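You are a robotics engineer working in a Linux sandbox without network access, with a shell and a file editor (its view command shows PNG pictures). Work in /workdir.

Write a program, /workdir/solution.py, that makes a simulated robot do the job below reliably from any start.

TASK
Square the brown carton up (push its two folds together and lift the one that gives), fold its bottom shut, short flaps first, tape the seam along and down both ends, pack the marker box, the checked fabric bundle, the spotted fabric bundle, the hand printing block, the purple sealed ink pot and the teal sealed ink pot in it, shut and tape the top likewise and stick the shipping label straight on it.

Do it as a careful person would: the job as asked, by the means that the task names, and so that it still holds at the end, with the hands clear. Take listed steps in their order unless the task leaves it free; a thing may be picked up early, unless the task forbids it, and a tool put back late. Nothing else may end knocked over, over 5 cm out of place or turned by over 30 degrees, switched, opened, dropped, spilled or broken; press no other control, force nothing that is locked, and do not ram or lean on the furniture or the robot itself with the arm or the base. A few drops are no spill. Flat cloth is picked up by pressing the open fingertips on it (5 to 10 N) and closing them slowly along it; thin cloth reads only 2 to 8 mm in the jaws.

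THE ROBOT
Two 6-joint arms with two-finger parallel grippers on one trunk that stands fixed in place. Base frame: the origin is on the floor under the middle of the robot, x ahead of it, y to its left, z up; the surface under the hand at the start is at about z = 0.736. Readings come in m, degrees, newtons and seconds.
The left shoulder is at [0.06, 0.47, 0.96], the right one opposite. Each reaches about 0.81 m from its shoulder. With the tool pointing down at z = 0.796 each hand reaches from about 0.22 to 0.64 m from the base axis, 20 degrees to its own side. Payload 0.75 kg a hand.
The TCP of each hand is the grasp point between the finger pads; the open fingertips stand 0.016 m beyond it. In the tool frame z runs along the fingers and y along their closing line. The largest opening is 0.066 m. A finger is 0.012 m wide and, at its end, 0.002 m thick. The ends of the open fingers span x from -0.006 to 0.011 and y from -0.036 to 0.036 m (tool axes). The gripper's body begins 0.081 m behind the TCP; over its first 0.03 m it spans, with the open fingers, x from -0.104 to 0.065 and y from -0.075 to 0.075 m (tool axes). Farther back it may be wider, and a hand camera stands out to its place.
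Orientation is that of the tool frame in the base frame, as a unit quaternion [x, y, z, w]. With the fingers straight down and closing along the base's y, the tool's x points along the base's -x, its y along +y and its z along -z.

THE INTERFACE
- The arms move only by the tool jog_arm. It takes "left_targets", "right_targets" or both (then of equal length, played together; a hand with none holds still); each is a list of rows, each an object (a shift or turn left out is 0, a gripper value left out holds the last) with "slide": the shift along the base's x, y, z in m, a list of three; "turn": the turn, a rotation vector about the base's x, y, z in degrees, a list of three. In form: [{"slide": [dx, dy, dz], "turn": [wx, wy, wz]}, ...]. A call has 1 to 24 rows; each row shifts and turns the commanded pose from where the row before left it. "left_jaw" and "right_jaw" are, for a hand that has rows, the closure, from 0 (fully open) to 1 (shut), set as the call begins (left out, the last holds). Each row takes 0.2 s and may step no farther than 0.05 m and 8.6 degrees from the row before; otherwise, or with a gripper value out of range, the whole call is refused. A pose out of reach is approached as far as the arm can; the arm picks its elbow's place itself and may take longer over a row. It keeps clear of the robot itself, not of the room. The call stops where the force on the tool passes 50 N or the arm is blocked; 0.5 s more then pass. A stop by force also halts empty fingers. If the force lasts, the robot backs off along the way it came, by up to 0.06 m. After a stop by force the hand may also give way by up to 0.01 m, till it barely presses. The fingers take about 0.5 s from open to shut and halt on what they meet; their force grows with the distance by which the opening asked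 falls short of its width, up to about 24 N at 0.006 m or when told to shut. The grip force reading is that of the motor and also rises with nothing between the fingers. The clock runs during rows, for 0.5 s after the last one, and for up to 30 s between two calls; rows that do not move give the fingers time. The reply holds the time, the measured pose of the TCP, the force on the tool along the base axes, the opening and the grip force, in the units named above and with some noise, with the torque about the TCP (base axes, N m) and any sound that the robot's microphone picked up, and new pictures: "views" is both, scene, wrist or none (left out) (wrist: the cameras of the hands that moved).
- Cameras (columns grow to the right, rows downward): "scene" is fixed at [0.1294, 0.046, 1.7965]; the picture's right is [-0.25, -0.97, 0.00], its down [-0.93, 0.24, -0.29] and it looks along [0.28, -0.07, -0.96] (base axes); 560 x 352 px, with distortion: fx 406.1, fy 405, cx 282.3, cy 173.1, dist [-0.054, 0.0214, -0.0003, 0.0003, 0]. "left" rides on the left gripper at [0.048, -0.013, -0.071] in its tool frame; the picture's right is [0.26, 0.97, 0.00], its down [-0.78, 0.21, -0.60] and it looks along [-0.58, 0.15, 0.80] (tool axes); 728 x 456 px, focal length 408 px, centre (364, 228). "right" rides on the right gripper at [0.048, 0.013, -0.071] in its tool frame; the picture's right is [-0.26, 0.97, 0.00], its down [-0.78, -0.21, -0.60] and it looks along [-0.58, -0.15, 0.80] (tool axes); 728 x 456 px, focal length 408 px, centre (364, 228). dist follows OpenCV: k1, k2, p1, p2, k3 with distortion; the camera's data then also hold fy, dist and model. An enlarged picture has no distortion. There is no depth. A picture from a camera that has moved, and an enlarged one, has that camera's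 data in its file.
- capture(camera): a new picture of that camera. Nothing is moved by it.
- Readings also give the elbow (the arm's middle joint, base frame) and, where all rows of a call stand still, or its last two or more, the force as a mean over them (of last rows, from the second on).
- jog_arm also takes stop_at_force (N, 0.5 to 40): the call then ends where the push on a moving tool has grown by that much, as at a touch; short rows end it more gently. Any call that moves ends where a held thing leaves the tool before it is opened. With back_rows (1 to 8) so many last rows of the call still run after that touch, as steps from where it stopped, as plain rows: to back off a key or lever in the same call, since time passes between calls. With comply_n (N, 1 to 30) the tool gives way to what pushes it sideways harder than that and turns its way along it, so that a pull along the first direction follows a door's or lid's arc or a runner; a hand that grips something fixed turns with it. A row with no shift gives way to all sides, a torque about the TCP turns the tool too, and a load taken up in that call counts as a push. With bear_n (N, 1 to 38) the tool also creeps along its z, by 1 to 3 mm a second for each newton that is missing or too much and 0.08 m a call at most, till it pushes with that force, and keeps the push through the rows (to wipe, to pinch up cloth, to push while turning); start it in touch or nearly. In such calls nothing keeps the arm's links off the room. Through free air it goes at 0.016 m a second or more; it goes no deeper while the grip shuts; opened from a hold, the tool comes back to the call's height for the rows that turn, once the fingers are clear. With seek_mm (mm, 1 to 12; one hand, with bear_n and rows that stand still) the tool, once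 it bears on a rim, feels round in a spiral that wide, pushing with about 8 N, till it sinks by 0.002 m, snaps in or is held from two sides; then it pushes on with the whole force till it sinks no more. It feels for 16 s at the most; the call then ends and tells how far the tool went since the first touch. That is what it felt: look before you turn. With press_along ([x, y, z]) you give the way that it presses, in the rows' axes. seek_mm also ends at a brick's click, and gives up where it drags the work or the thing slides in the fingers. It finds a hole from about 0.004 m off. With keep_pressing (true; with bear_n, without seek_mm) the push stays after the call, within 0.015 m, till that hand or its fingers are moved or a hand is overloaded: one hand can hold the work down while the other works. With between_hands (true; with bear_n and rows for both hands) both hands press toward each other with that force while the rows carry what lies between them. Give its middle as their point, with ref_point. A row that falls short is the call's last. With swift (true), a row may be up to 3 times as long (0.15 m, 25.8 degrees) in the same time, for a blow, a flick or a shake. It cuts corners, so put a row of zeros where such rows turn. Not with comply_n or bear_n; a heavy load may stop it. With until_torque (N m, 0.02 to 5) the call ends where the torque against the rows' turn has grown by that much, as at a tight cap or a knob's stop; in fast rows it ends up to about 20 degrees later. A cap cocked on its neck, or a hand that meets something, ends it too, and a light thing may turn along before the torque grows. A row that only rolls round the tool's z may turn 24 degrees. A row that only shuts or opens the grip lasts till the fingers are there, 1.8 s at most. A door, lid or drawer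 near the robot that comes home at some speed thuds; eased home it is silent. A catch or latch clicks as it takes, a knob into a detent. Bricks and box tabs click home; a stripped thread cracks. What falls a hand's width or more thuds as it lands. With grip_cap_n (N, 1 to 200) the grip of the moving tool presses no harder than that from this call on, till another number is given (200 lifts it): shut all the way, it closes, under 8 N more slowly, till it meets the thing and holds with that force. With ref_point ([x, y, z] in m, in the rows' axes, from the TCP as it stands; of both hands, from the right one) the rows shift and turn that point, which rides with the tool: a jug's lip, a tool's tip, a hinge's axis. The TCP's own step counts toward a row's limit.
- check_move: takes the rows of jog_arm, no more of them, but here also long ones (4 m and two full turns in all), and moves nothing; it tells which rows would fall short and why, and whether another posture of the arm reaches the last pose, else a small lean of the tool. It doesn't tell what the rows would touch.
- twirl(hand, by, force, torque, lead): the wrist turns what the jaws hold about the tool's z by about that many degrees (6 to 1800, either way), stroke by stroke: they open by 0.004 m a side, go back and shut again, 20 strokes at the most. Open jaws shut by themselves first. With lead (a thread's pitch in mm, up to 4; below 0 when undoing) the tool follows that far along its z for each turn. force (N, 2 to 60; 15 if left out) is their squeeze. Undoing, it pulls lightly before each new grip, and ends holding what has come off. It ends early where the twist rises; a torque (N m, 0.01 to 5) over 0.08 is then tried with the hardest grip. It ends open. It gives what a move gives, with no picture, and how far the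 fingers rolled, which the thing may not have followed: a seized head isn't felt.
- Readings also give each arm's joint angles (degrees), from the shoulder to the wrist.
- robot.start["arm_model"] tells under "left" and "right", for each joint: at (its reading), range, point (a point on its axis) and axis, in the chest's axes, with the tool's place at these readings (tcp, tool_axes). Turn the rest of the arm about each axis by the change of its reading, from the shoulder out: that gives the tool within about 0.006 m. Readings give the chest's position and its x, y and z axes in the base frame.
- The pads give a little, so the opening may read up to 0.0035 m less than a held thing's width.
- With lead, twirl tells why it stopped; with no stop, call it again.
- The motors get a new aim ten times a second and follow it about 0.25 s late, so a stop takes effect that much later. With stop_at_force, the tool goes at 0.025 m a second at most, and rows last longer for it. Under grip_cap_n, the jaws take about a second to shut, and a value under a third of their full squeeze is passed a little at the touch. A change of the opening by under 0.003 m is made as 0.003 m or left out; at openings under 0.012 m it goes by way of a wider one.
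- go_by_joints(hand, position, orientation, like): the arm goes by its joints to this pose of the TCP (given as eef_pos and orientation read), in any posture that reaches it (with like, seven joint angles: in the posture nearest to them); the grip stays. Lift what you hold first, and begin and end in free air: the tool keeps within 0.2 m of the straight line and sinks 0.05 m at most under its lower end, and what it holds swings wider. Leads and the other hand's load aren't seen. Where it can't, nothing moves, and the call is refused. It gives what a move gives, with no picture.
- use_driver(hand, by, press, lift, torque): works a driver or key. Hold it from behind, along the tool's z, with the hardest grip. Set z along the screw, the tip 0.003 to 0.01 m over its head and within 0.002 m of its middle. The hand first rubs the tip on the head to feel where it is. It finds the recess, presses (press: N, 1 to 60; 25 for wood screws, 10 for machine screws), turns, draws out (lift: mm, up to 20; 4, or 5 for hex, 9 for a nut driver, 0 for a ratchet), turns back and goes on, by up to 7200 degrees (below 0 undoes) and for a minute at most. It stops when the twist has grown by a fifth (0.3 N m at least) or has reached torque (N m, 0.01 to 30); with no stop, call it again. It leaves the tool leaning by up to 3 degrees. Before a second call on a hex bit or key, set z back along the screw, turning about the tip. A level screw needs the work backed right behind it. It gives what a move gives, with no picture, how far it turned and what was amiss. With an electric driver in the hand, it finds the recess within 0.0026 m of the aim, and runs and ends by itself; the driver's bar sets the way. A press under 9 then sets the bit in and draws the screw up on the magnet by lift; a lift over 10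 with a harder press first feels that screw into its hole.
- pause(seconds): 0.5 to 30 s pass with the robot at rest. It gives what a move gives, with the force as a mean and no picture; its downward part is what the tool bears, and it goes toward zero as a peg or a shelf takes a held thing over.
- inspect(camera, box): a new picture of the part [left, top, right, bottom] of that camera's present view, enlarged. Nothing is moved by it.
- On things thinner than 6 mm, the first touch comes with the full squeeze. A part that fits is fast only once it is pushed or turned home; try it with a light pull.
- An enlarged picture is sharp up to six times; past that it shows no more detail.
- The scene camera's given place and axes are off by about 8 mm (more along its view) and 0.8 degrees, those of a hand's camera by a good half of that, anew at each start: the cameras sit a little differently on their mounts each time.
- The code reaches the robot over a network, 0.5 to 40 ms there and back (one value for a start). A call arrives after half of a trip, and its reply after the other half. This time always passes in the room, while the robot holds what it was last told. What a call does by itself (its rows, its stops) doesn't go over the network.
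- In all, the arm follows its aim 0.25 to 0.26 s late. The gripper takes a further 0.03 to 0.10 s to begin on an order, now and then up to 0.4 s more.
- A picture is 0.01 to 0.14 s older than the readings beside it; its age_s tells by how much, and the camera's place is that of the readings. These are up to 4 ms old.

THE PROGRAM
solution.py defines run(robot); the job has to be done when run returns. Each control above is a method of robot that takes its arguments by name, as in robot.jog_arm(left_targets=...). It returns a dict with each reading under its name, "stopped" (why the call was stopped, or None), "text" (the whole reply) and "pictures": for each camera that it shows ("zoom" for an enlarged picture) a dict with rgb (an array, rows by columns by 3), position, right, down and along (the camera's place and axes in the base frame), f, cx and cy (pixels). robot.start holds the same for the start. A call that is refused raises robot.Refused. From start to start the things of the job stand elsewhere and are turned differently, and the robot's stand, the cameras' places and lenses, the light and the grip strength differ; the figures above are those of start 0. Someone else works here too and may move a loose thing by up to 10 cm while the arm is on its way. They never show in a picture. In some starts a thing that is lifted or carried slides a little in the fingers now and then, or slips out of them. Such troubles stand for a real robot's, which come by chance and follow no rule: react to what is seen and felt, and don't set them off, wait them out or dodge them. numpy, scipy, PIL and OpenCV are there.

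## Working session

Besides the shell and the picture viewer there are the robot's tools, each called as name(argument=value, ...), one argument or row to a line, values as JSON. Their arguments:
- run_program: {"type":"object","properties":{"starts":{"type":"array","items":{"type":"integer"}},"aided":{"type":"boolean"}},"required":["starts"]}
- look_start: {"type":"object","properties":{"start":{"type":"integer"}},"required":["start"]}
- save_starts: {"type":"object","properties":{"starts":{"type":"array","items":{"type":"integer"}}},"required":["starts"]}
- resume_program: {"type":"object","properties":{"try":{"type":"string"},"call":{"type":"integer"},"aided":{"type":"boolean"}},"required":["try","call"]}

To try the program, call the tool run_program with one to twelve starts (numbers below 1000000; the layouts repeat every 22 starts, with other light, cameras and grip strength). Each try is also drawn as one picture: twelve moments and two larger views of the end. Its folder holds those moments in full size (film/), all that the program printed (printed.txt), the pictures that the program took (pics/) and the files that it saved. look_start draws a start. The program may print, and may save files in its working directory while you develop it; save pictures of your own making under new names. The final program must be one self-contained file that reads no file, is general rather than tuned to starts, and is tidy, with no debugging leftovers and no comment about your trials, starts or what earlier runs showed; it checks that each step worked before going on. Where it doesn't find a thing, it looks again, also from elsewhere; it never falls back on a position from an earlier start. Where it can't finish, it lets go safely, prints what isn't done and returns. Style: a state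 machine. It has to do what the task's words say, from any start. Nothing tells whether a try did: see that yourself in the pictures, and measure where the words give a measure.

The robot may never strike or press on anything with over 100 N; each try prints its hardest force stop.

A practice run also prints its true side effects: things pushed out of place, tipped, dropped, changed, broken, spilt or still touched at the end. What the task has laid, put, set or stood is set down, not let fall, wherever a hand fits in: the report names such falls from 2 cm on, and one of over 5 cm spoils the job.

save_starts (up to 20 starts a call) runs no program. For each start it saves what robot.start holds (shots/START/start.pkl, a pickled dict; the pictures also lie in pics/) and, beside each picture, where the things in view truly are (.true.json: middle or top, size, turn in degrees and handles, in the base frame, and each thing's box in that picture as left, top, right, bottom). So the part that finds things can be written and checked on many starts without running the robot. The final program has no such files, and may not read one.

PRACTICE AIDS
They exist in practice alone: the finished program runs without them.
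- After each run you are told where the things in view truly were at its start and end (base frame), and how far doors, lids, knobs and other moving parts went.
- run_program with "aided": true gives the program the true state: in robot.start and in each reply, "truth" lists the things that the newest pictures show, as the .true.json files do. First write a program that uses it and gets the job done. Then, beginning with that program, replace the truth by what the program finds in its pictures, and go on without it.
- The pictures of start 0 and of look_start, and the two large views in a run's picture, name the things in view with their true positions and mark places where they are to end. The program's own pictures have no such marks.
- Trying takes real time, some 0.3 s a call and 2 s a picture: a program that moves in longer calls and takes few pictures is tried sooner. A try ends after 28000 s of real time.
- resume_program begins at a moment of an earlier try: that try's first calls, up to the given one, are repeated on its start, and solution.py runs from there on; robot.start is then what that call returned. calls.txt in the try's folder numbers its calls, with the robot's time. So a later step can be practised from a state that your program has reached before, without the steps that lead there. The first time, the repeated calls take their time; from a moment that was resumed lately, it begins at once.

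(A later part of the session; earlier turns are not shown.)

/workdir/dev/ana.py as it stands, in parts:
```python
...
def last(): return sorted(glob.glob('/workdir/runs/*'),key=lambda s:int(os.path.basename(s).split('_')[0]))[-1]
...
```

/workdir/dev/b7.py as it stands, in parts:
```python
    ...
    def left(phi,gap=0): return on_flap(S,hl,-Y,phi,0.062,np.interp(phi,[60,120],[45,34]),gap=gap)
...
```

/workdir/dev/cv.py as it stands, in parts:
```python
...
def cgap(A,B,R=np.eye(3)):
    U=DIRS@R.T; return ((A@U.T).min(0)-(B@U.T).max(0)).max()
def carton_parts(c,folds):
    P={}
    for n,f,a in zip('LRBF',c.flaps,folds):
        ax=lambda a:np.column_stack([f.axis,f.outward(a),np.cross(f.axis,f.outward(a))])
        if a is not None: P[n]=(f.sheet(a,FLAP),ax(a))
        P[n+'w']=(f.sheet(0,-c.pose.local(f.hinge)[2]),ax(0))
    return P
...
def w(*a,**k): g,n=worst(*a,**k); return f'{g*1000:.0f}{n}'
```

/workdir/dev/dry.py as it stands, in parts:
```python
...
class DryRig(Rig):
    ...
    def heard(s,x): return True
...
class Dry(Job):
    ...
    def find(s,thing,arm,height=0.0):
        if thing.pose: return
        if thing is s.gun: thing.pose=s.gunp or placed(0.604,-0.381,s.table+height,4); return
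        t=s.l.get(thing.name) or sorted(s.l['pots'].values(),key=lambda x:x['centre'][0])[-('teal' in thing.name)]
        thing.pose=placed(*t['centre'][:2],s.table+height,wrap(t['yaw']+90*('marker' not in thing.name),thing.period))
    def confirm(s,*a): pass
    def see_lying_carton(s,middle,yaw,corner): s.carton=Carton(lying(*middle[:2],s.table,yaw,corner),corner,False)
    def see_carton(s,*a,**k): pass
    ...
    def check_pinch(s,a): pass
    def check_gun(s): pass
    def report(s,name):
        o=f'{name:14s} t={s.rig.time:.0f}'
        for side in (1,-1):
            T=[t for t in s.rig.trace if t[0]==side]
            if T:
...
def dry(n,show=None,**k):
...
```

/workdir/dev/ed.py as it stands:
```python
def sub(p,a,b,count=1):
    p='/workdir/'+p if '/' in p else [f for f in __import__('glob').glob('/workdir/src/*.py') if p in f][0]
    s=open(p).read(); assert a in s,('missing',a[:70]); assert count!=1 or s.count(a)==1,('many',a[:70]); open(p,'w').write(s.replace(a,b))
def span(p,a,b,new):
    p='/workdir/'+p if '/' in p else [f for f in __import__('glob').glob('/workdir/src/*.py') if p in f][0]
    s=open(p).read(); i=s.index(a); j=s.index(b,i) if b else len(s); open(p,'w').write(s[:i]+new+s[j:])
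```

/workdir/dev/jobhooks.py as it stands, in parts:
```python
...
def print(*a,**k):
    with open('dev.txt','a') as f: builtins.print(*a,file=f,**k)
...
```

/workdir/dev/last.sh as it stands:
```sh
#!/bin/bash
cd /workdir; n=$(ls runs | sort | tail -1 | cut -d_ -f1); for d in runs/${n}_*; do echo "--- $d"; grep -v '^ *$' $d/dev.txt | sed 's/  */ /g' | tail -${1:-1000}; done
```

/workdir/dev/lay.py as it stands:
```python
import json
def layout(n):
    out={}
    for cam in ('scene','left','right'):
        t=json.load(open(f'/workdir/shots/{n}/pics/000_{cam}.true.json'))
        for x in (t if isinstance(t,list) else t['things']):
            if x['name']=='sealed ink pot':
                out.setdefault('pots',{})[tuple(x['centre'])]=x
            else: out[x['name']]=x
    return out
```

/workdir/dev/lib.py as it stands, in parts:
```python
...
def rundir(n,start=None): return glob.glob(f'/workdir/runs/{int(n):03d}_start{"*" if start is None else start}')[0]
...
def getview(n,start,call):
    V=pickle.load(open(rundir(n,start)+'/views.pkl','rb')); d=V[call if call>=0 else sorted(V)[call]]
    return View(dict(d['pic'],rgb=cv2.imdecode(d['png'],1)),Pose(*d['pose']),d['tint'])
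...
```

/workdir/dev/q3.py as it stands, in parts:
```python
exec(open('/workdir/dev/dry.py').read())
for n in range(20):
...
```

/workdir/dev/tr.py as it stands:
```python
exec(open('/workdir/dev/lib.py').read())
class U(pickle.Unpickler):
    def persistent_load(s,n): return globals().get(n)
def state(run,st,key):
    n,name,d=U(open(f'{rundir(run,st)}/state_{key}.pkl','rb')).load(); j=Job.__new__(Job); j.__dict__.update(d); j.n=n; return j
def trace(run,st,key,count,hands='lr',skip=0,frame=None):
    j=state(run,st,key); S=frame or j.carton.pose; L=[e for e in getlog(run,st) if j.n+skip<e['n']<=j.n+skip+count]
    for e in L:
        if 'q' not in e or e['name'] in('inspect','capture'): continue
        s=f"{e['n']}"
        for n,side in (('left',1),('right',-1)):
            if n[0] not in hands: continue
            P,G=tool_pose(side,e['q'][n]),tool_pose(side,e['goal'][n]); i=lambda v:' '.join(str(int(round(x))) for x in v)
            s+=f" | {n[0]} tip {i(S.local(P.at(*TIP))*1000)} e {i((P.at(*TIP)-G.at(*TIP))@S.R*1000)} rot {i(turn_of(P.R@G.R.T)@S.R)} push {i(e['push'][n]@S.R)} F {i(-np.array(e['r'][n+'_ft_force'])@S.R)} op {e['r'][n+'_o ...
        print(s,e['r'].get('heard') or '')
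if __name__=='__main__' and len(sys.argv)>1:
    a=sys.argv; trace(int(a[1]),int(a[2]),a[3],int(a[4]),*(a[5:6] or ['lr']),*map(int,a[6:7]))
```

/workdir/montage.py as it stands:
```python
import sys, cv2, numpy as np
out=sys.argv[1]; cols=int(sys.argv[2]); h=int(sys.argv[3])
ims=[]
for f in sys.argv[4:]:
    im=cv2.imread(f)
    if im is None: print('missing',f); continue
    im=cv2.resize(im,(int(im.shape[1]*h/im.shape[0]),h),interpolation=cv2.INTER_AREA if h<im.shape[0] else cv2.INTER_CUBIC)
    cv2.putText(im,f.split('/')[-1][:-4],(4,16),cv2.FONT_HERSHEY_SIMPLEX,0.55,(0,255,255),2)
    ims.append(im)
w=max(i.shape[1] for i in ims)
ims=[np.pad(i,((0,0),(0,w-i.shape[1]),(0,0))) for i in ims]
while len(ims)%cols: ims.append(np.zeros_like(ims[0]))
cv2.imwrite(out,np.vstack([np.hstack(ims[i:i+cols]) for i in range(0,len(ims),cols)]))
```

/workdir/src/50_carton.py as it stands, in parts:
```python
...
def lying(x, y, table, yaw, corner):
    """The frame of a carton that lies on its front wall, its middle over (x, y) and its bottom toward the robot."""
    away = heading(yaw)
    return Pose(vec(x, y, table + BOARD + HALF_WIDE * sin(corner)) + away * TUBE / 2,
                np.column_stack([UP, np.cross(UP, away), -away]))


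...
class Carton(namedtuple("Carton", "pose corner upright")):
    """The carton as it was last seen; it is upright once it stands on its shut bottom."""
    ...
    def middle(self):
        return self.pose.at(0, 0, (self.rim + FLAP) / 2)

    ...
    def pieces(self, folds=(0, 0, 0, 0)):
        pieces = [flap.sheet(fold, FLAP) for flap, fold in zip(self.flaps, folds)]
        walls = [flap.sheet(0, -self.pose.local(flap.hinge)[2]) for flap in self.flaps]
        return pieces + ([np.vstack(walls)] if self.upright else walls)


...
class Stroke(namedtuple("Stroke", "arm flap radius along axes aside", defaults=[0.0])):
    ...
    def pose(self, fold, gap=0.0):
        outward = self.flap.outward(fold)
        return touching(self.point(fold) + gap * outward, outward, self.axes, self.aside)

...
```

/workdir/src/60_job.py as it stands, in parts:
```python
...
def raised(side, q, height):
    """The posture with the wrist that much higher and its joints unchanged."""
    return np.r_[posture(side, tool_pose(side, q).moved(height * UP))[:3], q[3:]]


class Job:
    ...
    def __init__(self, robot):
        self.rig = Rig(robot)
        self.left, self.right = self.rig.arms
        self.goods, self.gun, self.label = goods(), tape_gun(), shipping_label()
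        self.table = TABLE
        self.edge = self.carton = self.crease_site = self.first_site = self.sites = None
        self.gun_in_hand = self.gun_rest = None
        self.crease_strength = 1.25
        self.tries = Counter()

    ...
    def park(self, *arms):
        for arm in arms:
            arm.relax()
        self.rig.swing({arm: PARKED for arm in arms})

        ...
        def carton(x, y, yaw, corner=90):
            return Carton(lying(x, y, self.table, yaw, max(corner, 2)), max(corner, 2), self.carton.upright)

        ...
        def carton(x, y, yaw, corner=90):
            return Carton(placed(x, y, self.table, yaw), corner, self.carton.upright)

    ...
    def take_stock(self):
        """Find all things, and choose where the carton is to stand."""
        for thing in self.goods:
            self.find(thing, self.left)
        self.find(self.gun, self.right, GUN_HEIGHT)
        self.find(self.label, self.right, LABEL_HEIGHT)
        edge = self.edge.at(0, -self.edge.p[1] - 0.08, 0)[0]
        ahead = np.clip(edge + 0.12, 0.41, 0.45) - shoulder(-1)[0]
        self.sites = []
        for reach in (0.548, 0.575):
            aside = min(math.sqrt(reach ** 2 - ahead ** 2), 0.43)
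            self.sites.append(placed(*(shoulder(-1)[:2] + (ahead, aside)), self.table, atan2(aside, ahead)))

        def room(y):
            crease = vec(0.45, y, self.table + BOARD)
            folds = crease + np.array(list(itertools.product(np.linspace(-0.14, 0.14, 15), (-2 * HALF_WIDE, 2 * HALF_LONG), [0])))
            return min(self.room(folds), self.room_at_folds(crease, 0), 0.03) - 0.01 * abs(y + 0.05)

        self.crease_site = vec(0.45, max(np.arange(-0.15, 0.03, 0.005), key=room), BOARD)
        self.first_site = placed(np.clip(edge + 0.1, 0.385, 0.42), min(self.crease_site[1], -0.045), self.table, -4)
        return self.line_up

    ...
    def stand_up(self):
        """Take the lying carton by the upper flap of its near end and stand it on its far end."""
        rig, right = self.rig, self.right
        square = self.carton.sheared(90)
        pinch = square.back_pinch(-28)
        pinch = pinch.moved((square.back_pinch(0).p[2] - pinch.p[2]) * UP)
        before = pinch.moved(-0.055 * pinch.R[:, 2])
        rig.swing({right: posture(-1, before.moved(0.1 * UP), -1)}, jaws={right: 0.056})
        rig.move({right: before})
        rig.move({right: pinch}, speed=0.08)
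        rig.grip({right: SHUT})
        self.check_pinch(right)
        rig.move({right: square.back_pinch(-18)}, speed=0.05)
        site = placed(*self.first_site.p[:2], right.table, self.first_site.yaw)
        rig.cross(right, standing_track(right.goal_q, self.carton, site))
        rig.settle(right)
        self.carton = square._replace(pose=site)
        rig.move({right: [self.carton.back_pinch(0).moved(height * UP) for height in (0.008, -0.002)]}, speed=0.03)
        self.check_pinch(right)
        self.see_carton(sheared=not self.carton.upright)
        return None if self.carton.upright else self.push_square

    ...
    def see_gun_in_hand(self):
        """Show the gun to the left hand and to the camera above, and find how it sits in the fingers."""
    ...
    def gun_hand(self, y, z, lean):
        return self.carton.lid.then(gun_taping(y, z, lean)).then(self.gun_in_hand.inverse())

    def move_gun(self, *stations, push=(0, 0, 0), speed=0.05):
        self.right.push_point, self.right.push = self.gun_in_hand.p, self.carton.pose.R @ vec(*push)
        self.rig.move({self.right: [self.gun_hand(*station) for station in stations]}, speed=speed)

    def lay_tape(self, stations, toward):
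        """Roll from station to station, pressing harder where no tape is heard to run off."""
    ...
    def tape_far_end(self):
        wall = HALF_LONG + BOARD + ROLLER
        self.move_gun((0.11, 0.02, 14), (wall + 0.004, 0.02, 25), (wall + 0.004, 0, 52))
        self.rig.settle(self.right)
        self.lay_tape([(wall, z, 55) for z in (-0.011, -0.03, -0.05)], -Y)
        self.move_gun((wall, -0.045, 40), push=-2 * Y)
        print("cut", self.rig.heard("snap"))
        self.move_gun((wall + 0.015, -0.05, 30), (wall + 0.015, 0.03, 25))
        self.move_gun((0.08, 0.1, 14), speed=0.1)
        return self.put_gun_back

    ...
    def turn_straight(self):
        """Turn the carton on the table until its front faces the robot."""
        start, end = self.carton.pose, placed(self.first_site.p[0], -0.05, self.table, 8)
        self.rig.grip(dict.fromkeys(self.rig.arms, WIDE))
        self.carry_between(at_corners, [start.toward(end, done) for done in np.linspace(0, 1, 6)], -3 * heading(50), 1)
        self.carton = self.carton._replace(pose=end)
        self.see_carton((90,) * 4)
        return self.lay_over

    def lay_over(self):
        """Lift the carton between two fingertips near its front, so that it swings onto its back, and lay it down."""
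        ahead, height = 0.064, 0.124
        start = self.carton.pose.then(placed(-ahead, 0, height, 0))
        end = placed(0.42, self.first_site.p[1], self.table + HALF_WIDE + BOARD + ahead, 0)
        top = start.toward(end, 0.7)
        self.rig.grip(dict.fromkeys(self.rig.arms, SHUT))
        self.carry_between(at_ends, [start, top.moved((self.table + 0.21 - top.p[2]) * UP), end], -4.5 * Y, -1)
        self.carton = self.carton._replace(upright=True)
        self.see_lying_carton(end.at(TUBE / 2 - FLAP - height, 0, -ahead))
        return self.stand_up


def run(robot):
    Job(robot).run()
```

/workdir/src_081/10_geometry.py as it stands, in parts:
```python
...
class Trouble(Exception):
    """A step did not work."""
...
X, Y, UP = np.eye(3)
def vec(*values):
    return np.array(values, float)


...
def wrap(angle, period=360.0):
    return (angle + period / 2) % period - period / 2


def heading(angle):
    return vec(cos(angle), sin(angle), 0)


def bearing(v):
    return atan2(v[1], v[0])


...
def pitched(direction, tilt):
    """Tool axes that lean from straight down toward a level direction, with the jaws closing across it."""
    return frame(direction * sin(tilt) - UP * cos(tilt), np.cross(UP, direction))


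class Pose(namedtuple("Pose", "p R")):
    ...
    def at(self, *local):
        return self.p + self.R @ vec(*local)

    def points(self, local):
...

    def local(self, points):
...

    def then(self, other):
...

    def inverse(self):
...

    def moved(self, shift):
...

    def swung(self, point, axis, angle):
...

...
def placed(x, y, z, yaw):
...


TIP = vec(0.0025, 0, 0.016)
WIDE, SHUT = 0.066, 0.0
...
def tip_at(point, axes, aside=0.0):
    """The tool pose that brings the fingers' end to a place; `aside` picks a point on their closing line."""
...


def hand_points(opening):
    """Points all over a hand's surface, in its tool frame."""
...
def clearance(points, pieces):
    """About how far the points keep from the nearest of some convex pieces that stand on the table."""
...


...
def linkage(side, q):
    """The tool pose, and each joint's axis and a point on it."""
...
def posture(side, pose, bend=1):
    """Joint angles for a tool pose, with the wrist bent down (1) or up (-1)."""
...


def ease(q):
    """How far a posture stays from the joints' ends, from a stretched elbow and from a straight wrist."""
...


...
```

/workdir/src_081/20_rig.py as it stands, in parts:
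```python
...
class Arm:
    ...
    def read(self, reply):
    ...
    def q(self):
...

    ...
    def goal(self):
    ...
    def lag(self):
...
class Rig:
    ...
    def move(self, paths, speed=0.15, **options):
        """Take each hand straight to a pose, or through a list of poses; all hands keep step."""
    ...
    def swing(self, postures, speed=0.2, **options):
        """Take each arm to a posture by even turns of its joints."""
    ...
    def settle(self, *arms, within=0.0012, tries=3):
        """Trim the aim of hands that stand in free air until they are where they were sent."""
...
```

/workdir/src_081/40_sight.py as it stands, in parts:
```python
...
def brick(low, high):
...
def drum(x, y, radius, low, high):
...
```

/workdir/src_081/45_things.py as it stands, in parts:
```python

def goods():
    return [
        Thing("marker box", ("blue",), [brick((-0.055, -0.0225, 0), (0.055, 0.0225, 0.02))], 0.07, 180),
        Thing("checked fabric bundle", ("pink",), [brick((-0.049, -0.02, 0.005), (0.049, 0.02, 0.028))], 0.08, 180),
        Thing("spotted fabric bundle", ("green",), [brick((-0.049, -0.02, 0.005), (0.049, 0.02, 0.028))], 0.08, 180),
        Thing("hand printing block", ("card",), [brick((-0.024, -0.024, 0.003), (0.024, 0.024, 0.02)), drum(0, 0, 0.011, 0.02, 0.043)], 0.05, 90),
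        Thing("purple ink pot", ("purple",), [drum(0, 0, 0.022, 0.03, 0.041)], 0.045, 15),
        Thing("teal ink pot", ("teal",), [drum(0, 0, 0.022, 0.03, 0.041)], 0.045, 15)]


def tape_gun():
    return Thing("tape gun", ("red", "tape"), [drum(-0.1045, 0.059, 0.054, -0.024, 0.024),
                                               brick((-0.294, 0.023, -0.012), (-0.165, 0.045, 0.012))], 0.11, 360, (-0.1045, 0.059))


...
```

```bash
cd /workdir; cat > dev/moved.sh <<'EOF'
#!/bin/bash
/workdir/dev/last.sh | sed 's/[lrfb]b9[01] //g; s/\[ /[/g; s/ \]/]/g' | cut -c1-${1:-90} | awk '{k=$5 $6 $7 $9 $11; if (k!=p || $2!="th") print; p=k}'
EOF
chmod +x dev/moved.sh; dev/moved.sh 75
```

```text
--- runs/088_start1
== 310 lay_over t=407 k=0.72
 312 th None c [0.299 -0.069 0.87] yaw -77.0 tilt 90 z [0.82, 0.921] [5. 2.
 344 th 88 c [0.316 -0.069 0.895] yaw -78.0 tilt 98 z [0.844, 0.946] [-3. 4
 346 th 88 c [0.336 -0.069 0.919] yaw -81.0 tilt 108 z [0.87, 0.968] [-3. 6
 348 th 88 c [0.357 -0.067 0.945] yaw -84.0 tilt 124 z [0.902, 0.988] [-2. 
 350 th 88 c [0.395 -0.064 0.967] yaw -86.0 tilt 179 z [0.965, 0.97] [-0. 5
 352 th 88 c [0.41 -0.066 0.936] yaw -88.0 tilt 178 z [0.932, 0.941] [-8. 9
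 354 th 88 c [0.425 -0.066 0.911] yaw -90.0 tilt 179 z [0.908, 0.915] [-10.
 356 th 88 c [0.423 -0.064 0.909] yaw -89.0 tilt 180 z [0.907, 0.911] [9. -
 card 0.94 table 0.011 381 seen [0.474 -0.063] 1 th 90/None err [-3. -0. -1
== 382 stand_up1 t=455 k=0.72
 384 th 88 c [0.423 -0.064 0.909] yaw -89.0 tilt 180 z [0.907, 0.911] [1. 0
 400 th 88 c [0.425 -0.062 0.909] yaw -89.0 tilt 180 z [0.907, 0.911] ft-15
 402 th 88 c [0.422 -0.067 0.912] yaw -89.0 tilt 177 z [0.907, 0.916] ft-11
 404 th 88 c [0.437 -0.077 0.925] yaw -90.0 tilt 163 z [0.9, 0.95] ft-8 [0.
 406 th 88 c [0.451 -0.083 0.929] yaw -93.0 tilt 149 z [0.884, 0.974] ft-4 
 408 th 88 c [0.461 -0.084 0.932] yaw -94.0 tilt 140 z [0.875, 0.989] ft-3 
 410 th 88 c [0.472 -0.082 0.914] yaw -97.0 tilt 122 z [0.846, 0.982] ft-3 
 412 th 88 c [0.474 -0.08 0.898] yaw -97.0 tilt 115 z [0.831, 0.965] ft-3 [
 414 th 88 c [0.475 -0.079 0.868] yaw -97.0 tilt 106 z [0.805, 0.931] ft-3 
 416 th 88 c [0.472 -0.076 0.836] yaw -96.0 tilt 97 z [0.779, 0.892] ft-4 [
 418 th 88 c [0.469 -0.074 0.799] yaw -94.0 tilt 88 z [0.747, 0.852] ft-4 [
 420 th 88 c [0.47 -0.073 0.8] yaw -94.0 tilt 88 z [0.747, 0.852] ft-4 [-14
 422 th 88 c [0.475 -0.074 0.795] yaw -94.0 tilt 92 z [0.743, 0.848] ft-4 [
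 424 th 88 c [0.475 -0.074 0.788] yaw -94.0 tilt 90 z [0.736, 0.84] [2. 1. 
 card 0.88 table 0.011 425 seen [0.389 -0.068] -4 th 90/88 err [-173. 12. -
 rb90
end 426
```

```bash
cd /workdir; cat > dev/t.py <<'EOF'
exec(open('/workdir/dev/dry.py').read())
for n in range(22):
    try: j=Dry(n); j.take_stock()
    except Exception as e: print(n,repr(e)); continue
    print(n,f"edge {j.edge.p[0]:.2f} {j.edge.yaw:.0f} site {j.first_site.p[0]:.2f} {j.first_site.p[1]:.2f}",' | '.join(f"{t.pose.p[0]*100:.0f} {t.pose.p[1]*100:.0f}"+(f" {t.pose.yaw:.0f}" if t.period>20 else '') for t in j.goods),'|',[(round(v['centre'][0]*100),round(v['centre'][1]*100)) for k,v in j.l.items() if 'tissue' in k])
l=layout(1); print({k:v.get('size') for k,v in l.items() if 'carton' not in k})
EOF
python3 dev/t.py
```

```text
0 edge 0.25 0 site 0.39 -0.06 61 27 86 | 35 34 5 | 50 34 5 | 51 24 8 | 33 24 | 42 24 | [(56, 53)]
1 edge 0.28 5 site 0.39 -0.06 61 30 -89 | 35 35 10 | 50 36 10 | 51 26 13 | 34 25 | 42 26 | [(54, 56)]
2 edge 0.28 2 site 0.39 -0.07 63 30 89 | 37 35 8 | 51 36 8 | 53 26 11 | 35 25 | 44 25 | [(56, 55)]
3 edge 0.28 5 site 0.39 -0.04 66 29 76 | 32 41 20 | 51 44 -10 | 50 31 -6 | 34 31 | 43 31 | []
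4 edge 0.25 6 site 0.39 -0.05 57 28 -74 | 33 35 14 | 50 40 27 | 46 28 26 | 29 26 | 38 29 | []
5 edge 0.27 -2 site 0.39 -0.07 64 26 85 | 38 34 4 | 53 33 4 | 54 23 7 | 36 24 | 44 23 | []
6 edge 0.27 -5 site 0.39 -0.08 65 24 81 | 40 32 0 | 55 31 0 | 55 21 3 | 37 23 | 46 22 | []
7 edge 0.26 -2 site 0.39 -0.08 63 24 83 | 38 32 2 | 52 31 2 | 53 21 5 | 35 22 | 44 22 | []
8 edge 0.26 6 site 0.39 -0.04 58 35 -88 | 32 39 11 | 47 40 11 | 49 30 14 | 31 28 | 40 29 | []
9 edge 0.28 3 site 0.39 -0.05 64 18 74 | 39 37 13 | 53 36 1 | 56 28 -2 | 36 24 | 43 26 | []
10 edge 0.26 -4 site 0.39 -0.09 64 22 78 | 40 35 8 | 52 31 -28 | 52 22 14 | 35 24 | 44 22 | []
11 edge 0.26 -6 site 0.39 -0.13 62 18 -88 | 39 36 -17 | 55 32 -9 | 51 20 -1 | 35 21 | 44 21 | []
12 edge 0.27 0 site 0.39 -0.06 66 32 63 | 37 40 -9 | 52 38 -14 | 56 27 -5 | 33 28 | 44 25 | []
13 edge 0.35 7 site 0.42 -0.04 68 38 55 | 40 45 46 | 53 43 3 | 59 30 4 | 40 33 | 47 33 | []
14 edge 0.27 6 site 0.39 -0.04 60 29 -90 | 32 40 -1 | 46 37 -15 | 51 28 17 | 31 26 | 40 26 | [(52, 58)]
15 edge 0.28 -6 site 0.39 -0.11 66 21 80 | 42 30 -1 | 56 28 -1 | 56 18 2 | 38 20 | 47 19 | []
16 edge 0.27 -2 site 0.39 -0.07 63 26 84 | 38 34 3 | 53 33 3 | 53 23 6 | 35 24 | 44 24 | [(59, 52)]
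17 edge 0.28 -6 site 0.39 -0.13 67 23 -85 | 40 30 28 | 55 28 23 | 58 15 -23 | 39 18 | 47 20 | []
18 edge 0.25 -6 site 0.39 -0.11 64 22 81 | 39 30 0 | 54 29 0 | 54 19 3 | 36 21 | 45 20 | []
19 edge 0.28 2 site 0.39 -0.05 62 30 87 | 37 36 6 | 51 36 6 | 52 26 9 | 34 26 | 43 26 | []
20 FileNotFoundError(2, 'No such file or directory')
21 FileNotFoundError(2, 'No such file or directory')
{'marker box': [0.11, 0.045, 0.02], 'checked fabric bundle': [0.042, 0.1, 0.032], 'spotted fabric bundle': [0.042, 0.1, 0.032], 'hand printing block': [0.048, 0.048, 0.043], 'pots': None, 'shipping label': [0.076, 0.114, 0.0], 'tissue paper pack': [0.18, 0.26, 0.03]}
```

```bash
cd /workdir; cat > dev/t.py <<'EOF'
exec(open('/workdir/dev/cv.py').read())
c=Carton(placed(0.39,0,0.736,0),90,True); P=carton_parts(c,(0,)*4)
sh={'m':brick((-.055,-.0225,0),(.055,.0225,.02)),'b':brick((-.05,-.021,0),(.05,.021,.032)),'k':brick((-.024,-.024,0),(.024,.024,.02)),'p':drum(0,0,.022,0,.041)}
S=[('m',.04,-.057,.007,25,20,-.028,.005,.045),('b',.04,.061,.007,4,20,-.027,.008,.042),('b',-.04,.063,.007,4,20,-.027,.008,.042),
   ('k',.042,-.045,.027,22,18,.003,.024,.024),('p',-.04,-.072,.007,33,20,.005,.018,.044),('p',-.04,-.019,.007,20,20,.004,.018,.044)]
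for i,(k,x,y,z,pitch,roll,along,h,wd) in enumerate(S):
    it=placed(x,y,0,-90).swung(vec(x,y,h),Y,-np.sign(x)*roll); it=it.moved((z-it.points(sh[k])[:,2].min())*UP); it=c.pose.then(it)
    hand=it.then(tip_at(vec(along,0,h),pitched(X,pitch))); q=posture(1,hand); pts=linkage(1,q)[2]
    fore=c.pose.local(np.linspace(pts[3],pts[2],60)); j=np.argmax((np.abs(fore[:,0])>0.085)|(fore[:,1]>0.12))
    box={n:v for n,v in P.items() if n[0] in 'LRBF'}; oth={n:v for n,v in P.items() if n[0] not in 'LRBF'}
    print(k,q.round(),'fore',fore[j].round(3),[w(hand,wd+0.008,{n:v for n,v in box.items() if n[0]==s},0) for s in 'LRBF'],oth and w(hand,wd+0.008,oth,0),
       [(round(1000*cgap(it.points(sh[k]),B)),n) for n,(B,R) in P.items() if cgap(it.points(sh[k]),B)<0.012], c.pose.local(it.points(sh[k]))[np.argmin(it.points(sh[k])[:,2]),0].round(3))
    P[f'_{k}{i}']=(c.pose.then(placed(x,y,z,-90)).points(sh[k]),np.eye(3))
v=getview(78,1,[k for k in sorted(pickle.load(open(rundir(78,1)+'/views.pkl','rb')))][8]); out(v.rgb)
EOF
python3 dev/t.py
```

```text
m [ 54.  49.  77.   0.  23. -41.] fore [-0.072  0.12   0.257] ['27wristL', '40blockR', '0railB', '16railFw'] {} [(8, 'Rw')] 0.021
b [ 51.  41.  88. -22.  37. -24.] fore [-0.051  0.122  0.246] ['-10wristL', '100blockR', '5railB', '15railF'] 77f-_m0 [(9, 'Lw')] 0.023
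b [ 45.  48.  74.  18.  71. -52.] fore [0.015 0.121 0.24 ] ['-12wristL', '102blockR', '15railB', '5railF'] 6f+_b1 [(7, 'Lw')] -0.023
k [ 55.  49.  66.  -2.  37. -38.] fore [-0.084  0.121  0.3  ] ['71camL', '13blockR', '-4railB', '21railF'] 23f-_m0 [(0, '_m0')] 0.027
p [ 51.  58.  57.  43.  56. -55.] fore [-0.044  0.12   0.253] ['44wristL', '13blockR', '18railB', '-3railF'] -2f+_k3 [] -0.025
p [ 50.  55.  59.  31.  66. -50.] fore [-0.034  0.122  0.267] ['46wristL', '32blockR', '15railB', '2railF'] 5f+_k3 [(10, '_b2'), (9, '_p4')] -0.025
```

View /workdir/tmp/m.png

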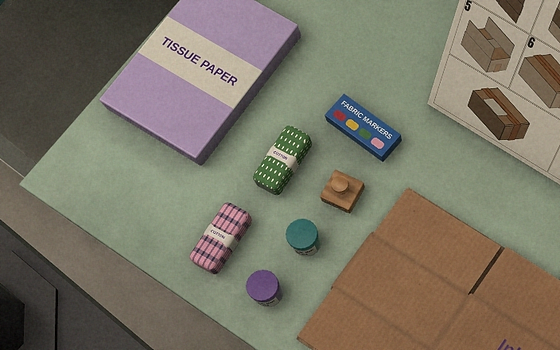

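```bash
cd /workdir; cat > tmp/e.py <<'EOF'
exec(open('/workdir/dev/ed.py').read())
span('45_','def goods','def tape_gun','''class Good(Thing):
    """A thing to pack. `hold` tells where the fingers take it (along it, how high, how wide it is there) and how the
    hand leans; `slot` is its pose in the carton, and `turns` are the headings from which it looks the same."""

    def __init__(self, name, colour, pieces, patch, period, hold, slot):
        super().__init__(name, (colour,), pieces, patch, period)
        self.along, self.height, self.width, self.lean = hold
        self.slot = placed(*slot)

    def grip(self, skew=0.0, more_lean=0.0):
        return tip_at(vec(self.along, 0, self.height), pitched(heading(skew), self.lean + more_lean))

    def stowed(self, grip):
        """The hand's pose in the carton. It only just fits between the long flaps, so it rolls to reach aside."""
        upright = self.slot.then(self.grip())
        rolled = [upright.swung(upright.at(*TIP), Y, roll) for roll in np.arange(-25, 25, 0.5)]
        hand = min(rolled, key=lambda pose: abs(pose.at(*RAIL)[0]))
        foot = np.vstack(self.pieces) * vec(1, 1, 0)
        return hand.moved((self.slot.p[2] - hand.then(grip.inverse()).points(foot)[:, 2].min()) * UP)


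def goods():
    box = [brick((-0.055, -0.0225, 0), (0.055, 0.0225, 0.02))]
    bundle = [brick((-0.049, -0.02, 0.005), (0.049, 0.02, 0.028))]
    block = [brick((-0.024, -0.024, 0.003), (0.024, 0.024, 0.02)), drum(0, 0, 0.011, 0.02, 0.043)]
    pot = [drum(0, 0, 0.022, 0.03, 0.041)]
    return [
        Good("marker box", "blue", box, 0.07, 180, (-0.022, 0.005, 0.045, 25), (0.033, -0.056, 0.007, -90)),
        Good("checked fabric bundle", "pink", bundle, 0.08, 180, (0.024, 0.007, 0.042, 2), (0.036, 0.061, 0.006, -90)),
        Good("spotted fabric bundle", "green", bundle, 0.08, 180, (0.025, 0.007, 0.042, 2), (-0.036, 0.063, 0.006, -90)),
        Good("hand printing block", "card", block, 0.05, 90, (0.003, 0.024, 0.024, 18), (0.034, -0.04, 0.027, -90)),
        Good("purple ink pot", "purple", pot, 0.045, 15, (0.006, 0.02, 0.044, 31), (-0.04, -0.072, 0.007, -108)),
        Good("teal ink pot", "teal", pot, 0.045, 15, (0.005, 0.02, 0.044, 25), (-0.04, -0.019, 0.004, -108))]


''')
sub('10_','''TIP = vec(0.0025, 0, 0.016)''','''TIP, RAIL = vec(0.0025, 0, 0.016), vec(0, 0, -0.086)''')
EOF
python3 tmp/e.py; cat > dev/t.py <<'EOF'
exec(open('/workdir/dev/cv.py').read())
c=Carton(placed(0.39,0,0.736,0),90,True); P=carton_parts(c,(0,)*4)
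for i,g in enumerate(goods()):
    hand=c.pose.then(g.stowed(g.grip())); it=hand.then(g.grip().inverse()); q=posture(1,hand); pts=linkage(1,q)[2]; wd=g.width
    sh=np.vstack([g.pieces[0],g.pieces[0]*vec(1,1,0)])
    box={n:v for n,v in P.items() if n[0] in 'LRBF'}; oth={n:v for n,v in P.items() if n[0] not in 'LRBF'}
    print(g.name[:6],q.round(),round(math.degrees(math.acos(it.R[2,2]))),[w(hand,wd+0.008,{n:v for n,v in box.items() if n[0]==s},0) for s in 'LRBF'],oth and w(hand,wd+0.008,oth,0),
       [(round(1000*cgap(it.points(sh),B)),n) for n,(B,R) in P.items() if cgap(it.points(sh),B)<0.012])
    P[f'_{i}']=(c.pose.then(g.slot.moved(X*0.003*np.sign(g.slot.p[0]))).points(sh),np.eye(3))
v=getview(78,1,[k for k in sorted(pickle.load(open(rundir(78,1)+'/views.pkl','rb')))][9]); v2=getview(78,1,[k for k in sorted(pickle.load(open(rundir(78,1)+'/views.pkl','rb')))][11]); print(len(glob.glob('/workdir/runs/078_start1/pics/*left.png')))
EOF
python3 dev/t.py; ls runs/078_start1/pics/*left.png | head -3; python3 montage.py tmp/m.png 2 380 $(ls runs/078_start1/pics/*left.png | sed -n '8,9p')
```

```text
marker [ 55.  49.  77.  -2.  23. -38.] 21 ['31wristL', '35blockR', '8railB', '9railFw'] {} [(9, 'Rw')]
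checke [ 56.  48.  74. -22.  47. -21.] 20 ['18camL', '44blockR', '10railB', '11railFw'] 27f-_0 [(10, 'Lw')]
spotte [ 49.  58.  54.  17.  81. -45.] 20 ['17camL', '45blockR', '11railBw', '10railF'] 5f+_1 [(8, 'Lw')]
hand p [ 57.  48.  67. -10.  39. -30.] 20 ['71camL', '8blockR', '9railB', '9railF'] 23f-_0 [(0, '_0')]
purple [ 50.  65.  43.  42.  70. -68.] 18 ['54wristL', '1blockR', '-1wristB', '10railF'] -7f+_3 []
teal i [ 47.  57.  58.  38.  69. -72.] 18 ['27wristL', '40blockR', '1wristB', '10railF'] -4f+_3 [(11, '_2'), (9, '_4')]
15
runs/078_start1/pics/000_left.png
runs/078_start1/pics/005_left.png
runs/078_start1/pics/007_left.png
```

View /workdir/tmp/m.png

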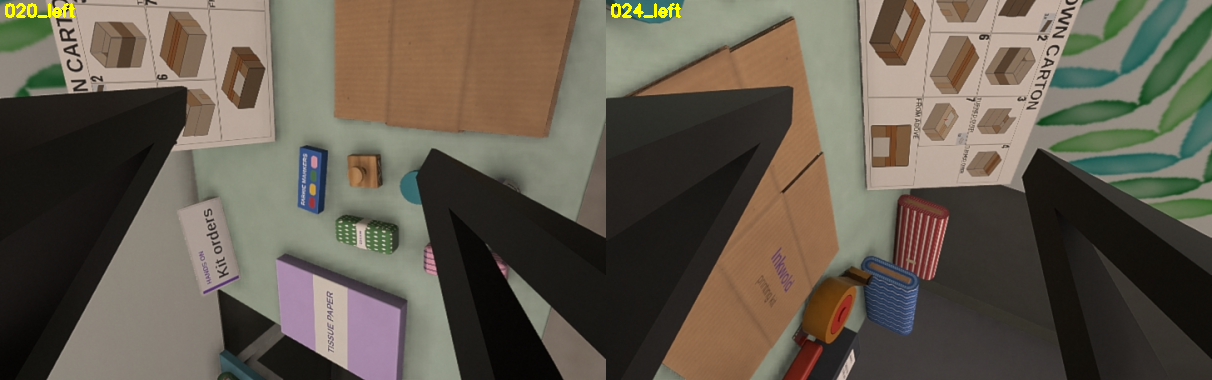

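```bash
cd /workdir; cat > tmp/e.py <<'EOF'
exec(open('/workdir/dev/ed.py').read())
sub('45_','(0.006, 0.02, 0.044, 31), (-0.04, -0.072, 0.007, -108)','(0.005, 0.023, 0.044, 31), (-0.035, -0.069, 0.007, -96)')
sub('45_','(0.005, 0.02, 0.044, 25), (-0.04, -0.019, 0.004, -108)','(0.004, 0.023, 0.044, 25), (-0.035, -0.018, 0.004, -96)')
sub('45_','(0.034, -0.04, 0.027, -90)','(0.031, -0.036, 0.027, -90)')
sub('dev/t.py',"g.slot.moved(X*0.003*np.sign(g.slot.p[0]))","g.slot.moved(X*(c.pose.local(it.p)[0]-g.slot.p[0]))")
sub('60_','''        site = placed(*self.first_site.p[:2], right.table, self.first_site.yaw)
''','''        site = self.folding_sites[self.carton.upright]
        site = site.moved((right.table - site.p[2]) * UP)
''')
sub('60_','''        self.first_site = placed(np.clip(edge + 0.1, 0.385, 0.42), min(self.crease_site[1], -0.045), self.table, -4)
''','''        ahead = np.clip(edge + 0.1, 0.385, 0.42)
        self.folding_sites = [placed(ahead, min(self.crease_site[1], -0.045), self.table, -4),
                              placed(ahead, 0.6 * (ahead - 0.385), self.table, 2)]
''')
sub('60_','self.first_site = self.sites','self.folding_sites = self.sites')
sub('60_','self.first_site.p[0]','self.folding_sites[0].p[0]')
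sub('60_','self.first_site.p[1]','-0.05')
sub('60_','self.sites','self.taping_sites',0)
sub('60_','return None if self.carton.upright else self.push_square','return self.let_go if self.carton.upright else self.push_square')
sub('60_','''        self.gun_in_hand = self.gun_rest = None
''','''        self.gun_in_hand = self.gun_rest = self.grip = None
''')
sub('60_','''

def run(robot)''','''
    # ---- packing

    def let_go(self):
        rig, right = self.rig, self.right
        rig.grip({right: 0.046})
        rig.move({right: [right.goal.moved(self.carton.pose.R @ shift) for shift in (vec(0, -0.035, 0.06), vec(-0.03, -0.1, 0.07))]}, speed=0.08)
        self.park(right)
        return self.take_good

    def choose_grip(self, good):
        """The grip, in the good's frame, that is easiest to reach and keeps clear of all round it."""
        hand, carton = hand_points(min(good.width + 0.02, WIDE)), [np.vstack(self.carton.pieces())]
        turns = [good.pose.then(placed(0, 0, 0, turn)) for turn in range(0, 360, good.period)]

        def merit(option):
            pose, skew, more_lean = option
            grip = pose.then(good.grip(skew, more_lean))
            comfort = min(4, *(ease(posture(1, grip.moved(height * UP))) for height in (0, 0.06)))
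            if comfort < -20:
                return comfort - 100
            room = min(self.room(grip.points(hand), good), clearance(grip.points(hand), carton) - 0.006, 0.004)
            return comfort + 1500 * room - 0.25 * abs(skew) - 0.3 * more_lean - 0.01 * abs(wrap(pose.yaw + 70))

        skews = range(-24, 25, 6) if good.period > 15 else [0]
        good.pose, *grip = max(itertools.product(turns, skews, range(0, 26, 5)), key=merit)
        return good.grip(*grip)

    def take_good(self):
        rig, left, good = self.rig, self.left, self.goods[0]
        self.see_carton()
        self.find(good, left)
        self.grip = self.choose_grip(good)
        grip = good.pose.then(self.grip)
        over = posture(1, grip.moved(0.06 * UP))
        rig.swing({left: raised(1, over, 0.16)}, jaws={left: min(good.width + 0.02, WIDE)})
        rig.swing({left: over})
        rig.settle(left)
        self.confirm(good, left)
        rig.move({left: grip}, speed=0.05)
        rig.settle(left, within=0.002, tries=1)
        rig.grip({left: SHUT}, grip_cap_n=10)
        self.check_good()
        rig.move({left: grip.moved(0.06 * UP)}, speed=0.05)
        self.check_good()
        rig.swing({left: raised(1, over, 0.17)}, speed=0.12)
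        return self.stow_good

    def check_good(self):
        if abs(self.left.opening - self.goods[0].width + 0.002) > 0.006:
            raise Trouble(f"the {self.goods[0].name} is not in the hand")

    def stow_good(self):
        rig, left, good, carton = self.rig, self.left, self.goods[0], self.carton.pose
        hand = carton.then(good.stowed(self.grip))
        inward = carton.R @ (-0.25 * good.slot.p[1] * Y)
        rig.swing({left: posture(1, hand.moved(inward + 0.22 * UP))}, speed=0.12)
        rig.move({left: hand.moved(inward + 0.13 * UP)}, speed=0.06)
        rig.settle(left)
        self.check_good()
        for height in (0.11, 0.09, 0.07, 0.05, 0.03, 0.01):
            rig.move({left: hand.moved(inward * min(1, height / 0.1) + height * UP)}, speed=0.05)
            print("      lag", (left.lag() * 1000).round())
        rig.move({left: hand.moved(-0.001 * UP)}, speed=0.02)
        rig.settle(left, within=0.002, tries=1)
        self.check_good()
        rig.grip({left: good.width + 0.012}, grip_cap_n=200)
        rig.move({left: [hand.moved(inward * 0.5 + 0.05 * UP), hand.moved(inward + 0.2 * UP)]}, speed=0.07)
        self.park(left)
        self.goods.pop(0)
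        return self.take_good if self.goods else None


def run(robot)''')
EOF
python3 tmp/e.py; python3 dev/t.py; python3 - <<'EOF'
exec(open('/workdir/dev/ed.py').read())
sub('dev/dry.py',"    def check_gun(s): pass\n","    def check_gun(s): pass\n    def check_good(s): pass\n    def see_gun_in_hand(s): s.rig.swing({s.right: posture(-1, s.gun_hand(-0.17, 0.025, 0).moved(0.03 * s.carton.pose.R[:, 0]))})\n    def lay_tape(s,st,t): s.move_gun(*st)\n")
sub('dev/dry.py',"def see_lying_carton(s,middle,yaw,corner): s.carton=Carton(lying(*middle[:2],s.table,yaw,corner),corner,False)","def see_lying_carton(s,middle,corner=90): s.carton=Carton(lying(*middle[:2],s.table,0,corner),corner,s.carton.upright)")
sub('60_','''        print("cut", self.rig.heard("snap"))\n''','')
EOF
cat > dev/t2.py <<'EOF'
exec(open('/workdir/dev/dry.py').read())
for n in range(20):
    j=Dry(n); j.take_stock(); j.carton=Carton(j.folding_sites[1],90,True); o=''
    while j.goods:
        g=j.goods[0]; t=time.time(); grip=j.choose_grip(g); G=g.pose.then(grip); hand=G.points(hand_points(min(g.width+0.02,WIDE))); over=posture(1,G.moved(0.06*UP))
        o+=f" | {g.pose.yaw:.0f} {bearing(grip.R[:,1])-90:.0f} {math.degrees(math.acos(-grip.R[2,2]))-g.lean:.0f} e{ease(posture(1,G)):.0f} {raised(1,over,0.17)[2]:.0f} r{1000*j.room(hand,g):.0f} c{1000*clearance(hand,[np.vstack(j.carton.pieces())]):.0f}"
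        j.goods.pop(0)
    print(n,o)
EOF
python3 dev/t2.py
```

```text
marker [ 55.  49.  77.  -2.  23. -38.] 21 ['31wristL', '35blockR', '8railB', '9railFw'] {} [(9, 'Rw')]
checke [ 56.  48.  74. -22.  47. -21.] 20 ['18camL', '44blockR', '10railB', '11railFw'] 26f-_0 [(10, 'Lw')]
spotte [ 49.  58.  54.  17.  81. -45.] 20 ['17camL', '45blockR', '11railBw', '10railF'] 4f+_1 [(8, 'Lw')]
hand p [ 56.  48.  67.  -7.  40. -32.] 18 ['67camL', '12blockR', '9railB', '8railF'] 23f-_0 [(0, '_0')]
purple [ 50.  61.  50.  41.  64. -58.] 20 ['53wristL', '8blockR', '9railB', '9railF'] -5f+_3 []
teal i [ 48.  54.  62.  37.  63. -61.] 19 ['28wristL', '45blockR', '10railB', '9railF'] -2f+_3 [(10, '_2'), (7, '_4')]
15
0  | -94 6 0 e4 36 r10 c168 | 5 0 -0 e19 106 r35 c136 | 5 0 -0 e21 69 r34 c143 | -82 0 -0 e22 70 r31 c45 | -70 0 -0 e7 122 r27 c68 | -70 0 0 e12 101 r461 c51
1  | -89 0 0 e5 39 r13 c189 | 10 0 -0 e18 108 r35 c149 | 10 0 -0 e22 73 r33 c166 | -77 0 -0 e23 73 r32 c69 | -65 0 -0 e6 123 r27 c76 | -65 0 0 e10 103 r458 c67
2  | -91 12 0 e4 38 r7 c201 | 8 0 -0 e20 105 r34 c147 | 8 0 -0 e19 67 r34 c167 | -79 0 -0 e21 67 r32 c74 | -67 0 -0 e7 120 r26 c75 | -67 0 0 e13 100 r473 c65
3  | -104 24 0 e-6 12 r72 c225 | 20 0 -0 e14 116 r33 c217 | -10 0 -0 e22 71 r59 c242 | -96 0 -0 e26 75 r16 c113 | -66 0 -0 e11 126 r30 c139 | -64 0 0 e13 106 r484 c125
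4  | -74 0 0 e15 69 r29 c147 | 14 0 -0 e15 113 r6 c152 | -153 0 -0 e24 85 r40 c189 | -64 0 -0 e17 93 r13 c73 | -74 0 -0 e10 129 r31 c93 | -66 0 0 e8 114 r510 c101
5  | -95 24 0 e3 34 r13 c181 | 4 0 -0 e22 101 r35 c134 | 4 0 -0 e16 59 r34 c150 | -83 0 -0 e18 60 r31 c61 | -71 0 -0 e9 118 r27 c65 | -71 0 0 e15 96 r462 c48
6  | -99 24 5 e-3 12 r9 c176 | 0 0 -0 e26 94 r35 c122 | 0 0 -0 e11 44 r34 c140 | -87 0 -0 e13 47 r32 c62 | -75 0 -0 e11 113 r28 c55 | -75 0 0 e20 89 r457 c32
7  | -97 24 0 e3 28 r13 c160 | 2 0 -0 e23 99 r35 c117 | 2 0 -0 e16 57 r34 c128 | -85 0 -0 e17 57 r31 c44 | -73 0 -0 e9 116 r27 c49 | -73 0 0 e16 94 r457 c29
8  | -88 0 0 e12 55 r13 c214 | 11 0 -0 e15 115 r35 c189 | 11 0 -0 e28 83 r34 c204 | -76 0 -0 e28 83 r31 c101 | -64 0 -0 e8 129 r28 c117 | -64 0 0 e10 110 r457 c108
9  | -106 24 10 e-8 12 r20 c142 | 13 0 -0 e21 102 r39 c167 | 1 0 -0 e17 62 r9 c167 | -92 0 -0 e15 53 r70 c107 | -74 0 -0 e11 117 r12 c72 | -68 0 0 e13 101 r442 c71
10  | -102 24 0 e-3 12 r23 c153 | 8 0 -0 e24 98 r25 c154 | -28 0 -0 e16 57 r16 c117 | -76 0 -0 e20 65 r22 c49 | -65 0 -0 e6 119 r35 c66 | -64 0 0 e11 96 r466 c30
11  | -88 24 0 e3 33 r29 c98 | -17 0 -0 e21 101 r65 c145 | -9 0 -0 e11 47 r49 c138 | -91 0 -0 e19 63 r17 c12 | -74 0 -0 e9 115 r19 c40 | -69 0 0 e13 96 r480 c20
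12  | 63 -24 0 e1 23 r14 c153 | -9 0 -0 e18 107 r53 c197 | -14 0 -0 e19 67 r39 c187 | -95 0 -0 e13 47 r63 c97 | -66 0 -0 e9 126 r57 c112 | -64 0 0 e12 100 r454 c67
13  | 55 -18 -0 e3 23 r14 c175 | -134 0 -0 e22 108 r36 c195 | 3 0 -0 e19 62 r59 c215 | -86 0 -0 e12 40 r51 c102 | -64 0 -0 e14 116 r16 c136 | -64 0 0 e18 96 r478 c121
14  | -90 0 0 e6 46 r31 c171 | -1 0 -0 e12 117 r42 c199 | -15 0 -0 e27 86 r26 c165 | -73 0 -0 e25 79 r43 c85 | -77 0 -0 e12 125 r26 c91 | -65 0 0 e8 109 r450 c78
15  | -100 24 10 e-9 12 r5 c170 | -1 0 -0 e28 89 r35 c97 | -1 0 -0 e7 30 r34 c129 | -88 0 -0 e9 33 r31 c64 | -76 0 -0 e11 108 r28 c31 | -61 0 0 e13 87 r462 c13
16  | -96 24 0 e4 35 r13 c180 | 3 0 -0 e22 101 r35 c136 | 3 0 -0 e16 60 r34 c148 | -84 0 -0 e18 61 r31 c57 | -72 0 -0 e9 118 r27 c68 | -72 0 0 e16 96 r457 c49
17  | -85 24 5 e0 27 r12 c164 | -152 0 -0 e25 100 r33 c88 | -157 0 -0 e15 56 r38 c73 | -23 0 -0 e9 32 r46 c36 | -81 0 -0 e14 103 r17 c11 | -57 0 0 e11 88 r481 c19
18  | -99 24 0 e-2 12 r14 c149 | 0 0 -0 e25 96 r35 c103 | 0 0 -0 e12 49 r33 c117 | -87 0 -0 e14 50 r31 c47 | -75 0 -0 e9 113 r28 c37 | -75 0 0 e18 90 r467 c13
19  | -93 6 0 e3 24 r10 c199 | 6 0 -0 e21 104 r34 c159 | 6 0 -0 e21 66 r33 c173 | -81 0 -0 e22 67 r31 c77 | -69 0 -0 e9 121 r27 c89 | -69 0 0 e15 100 r456 c76
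```

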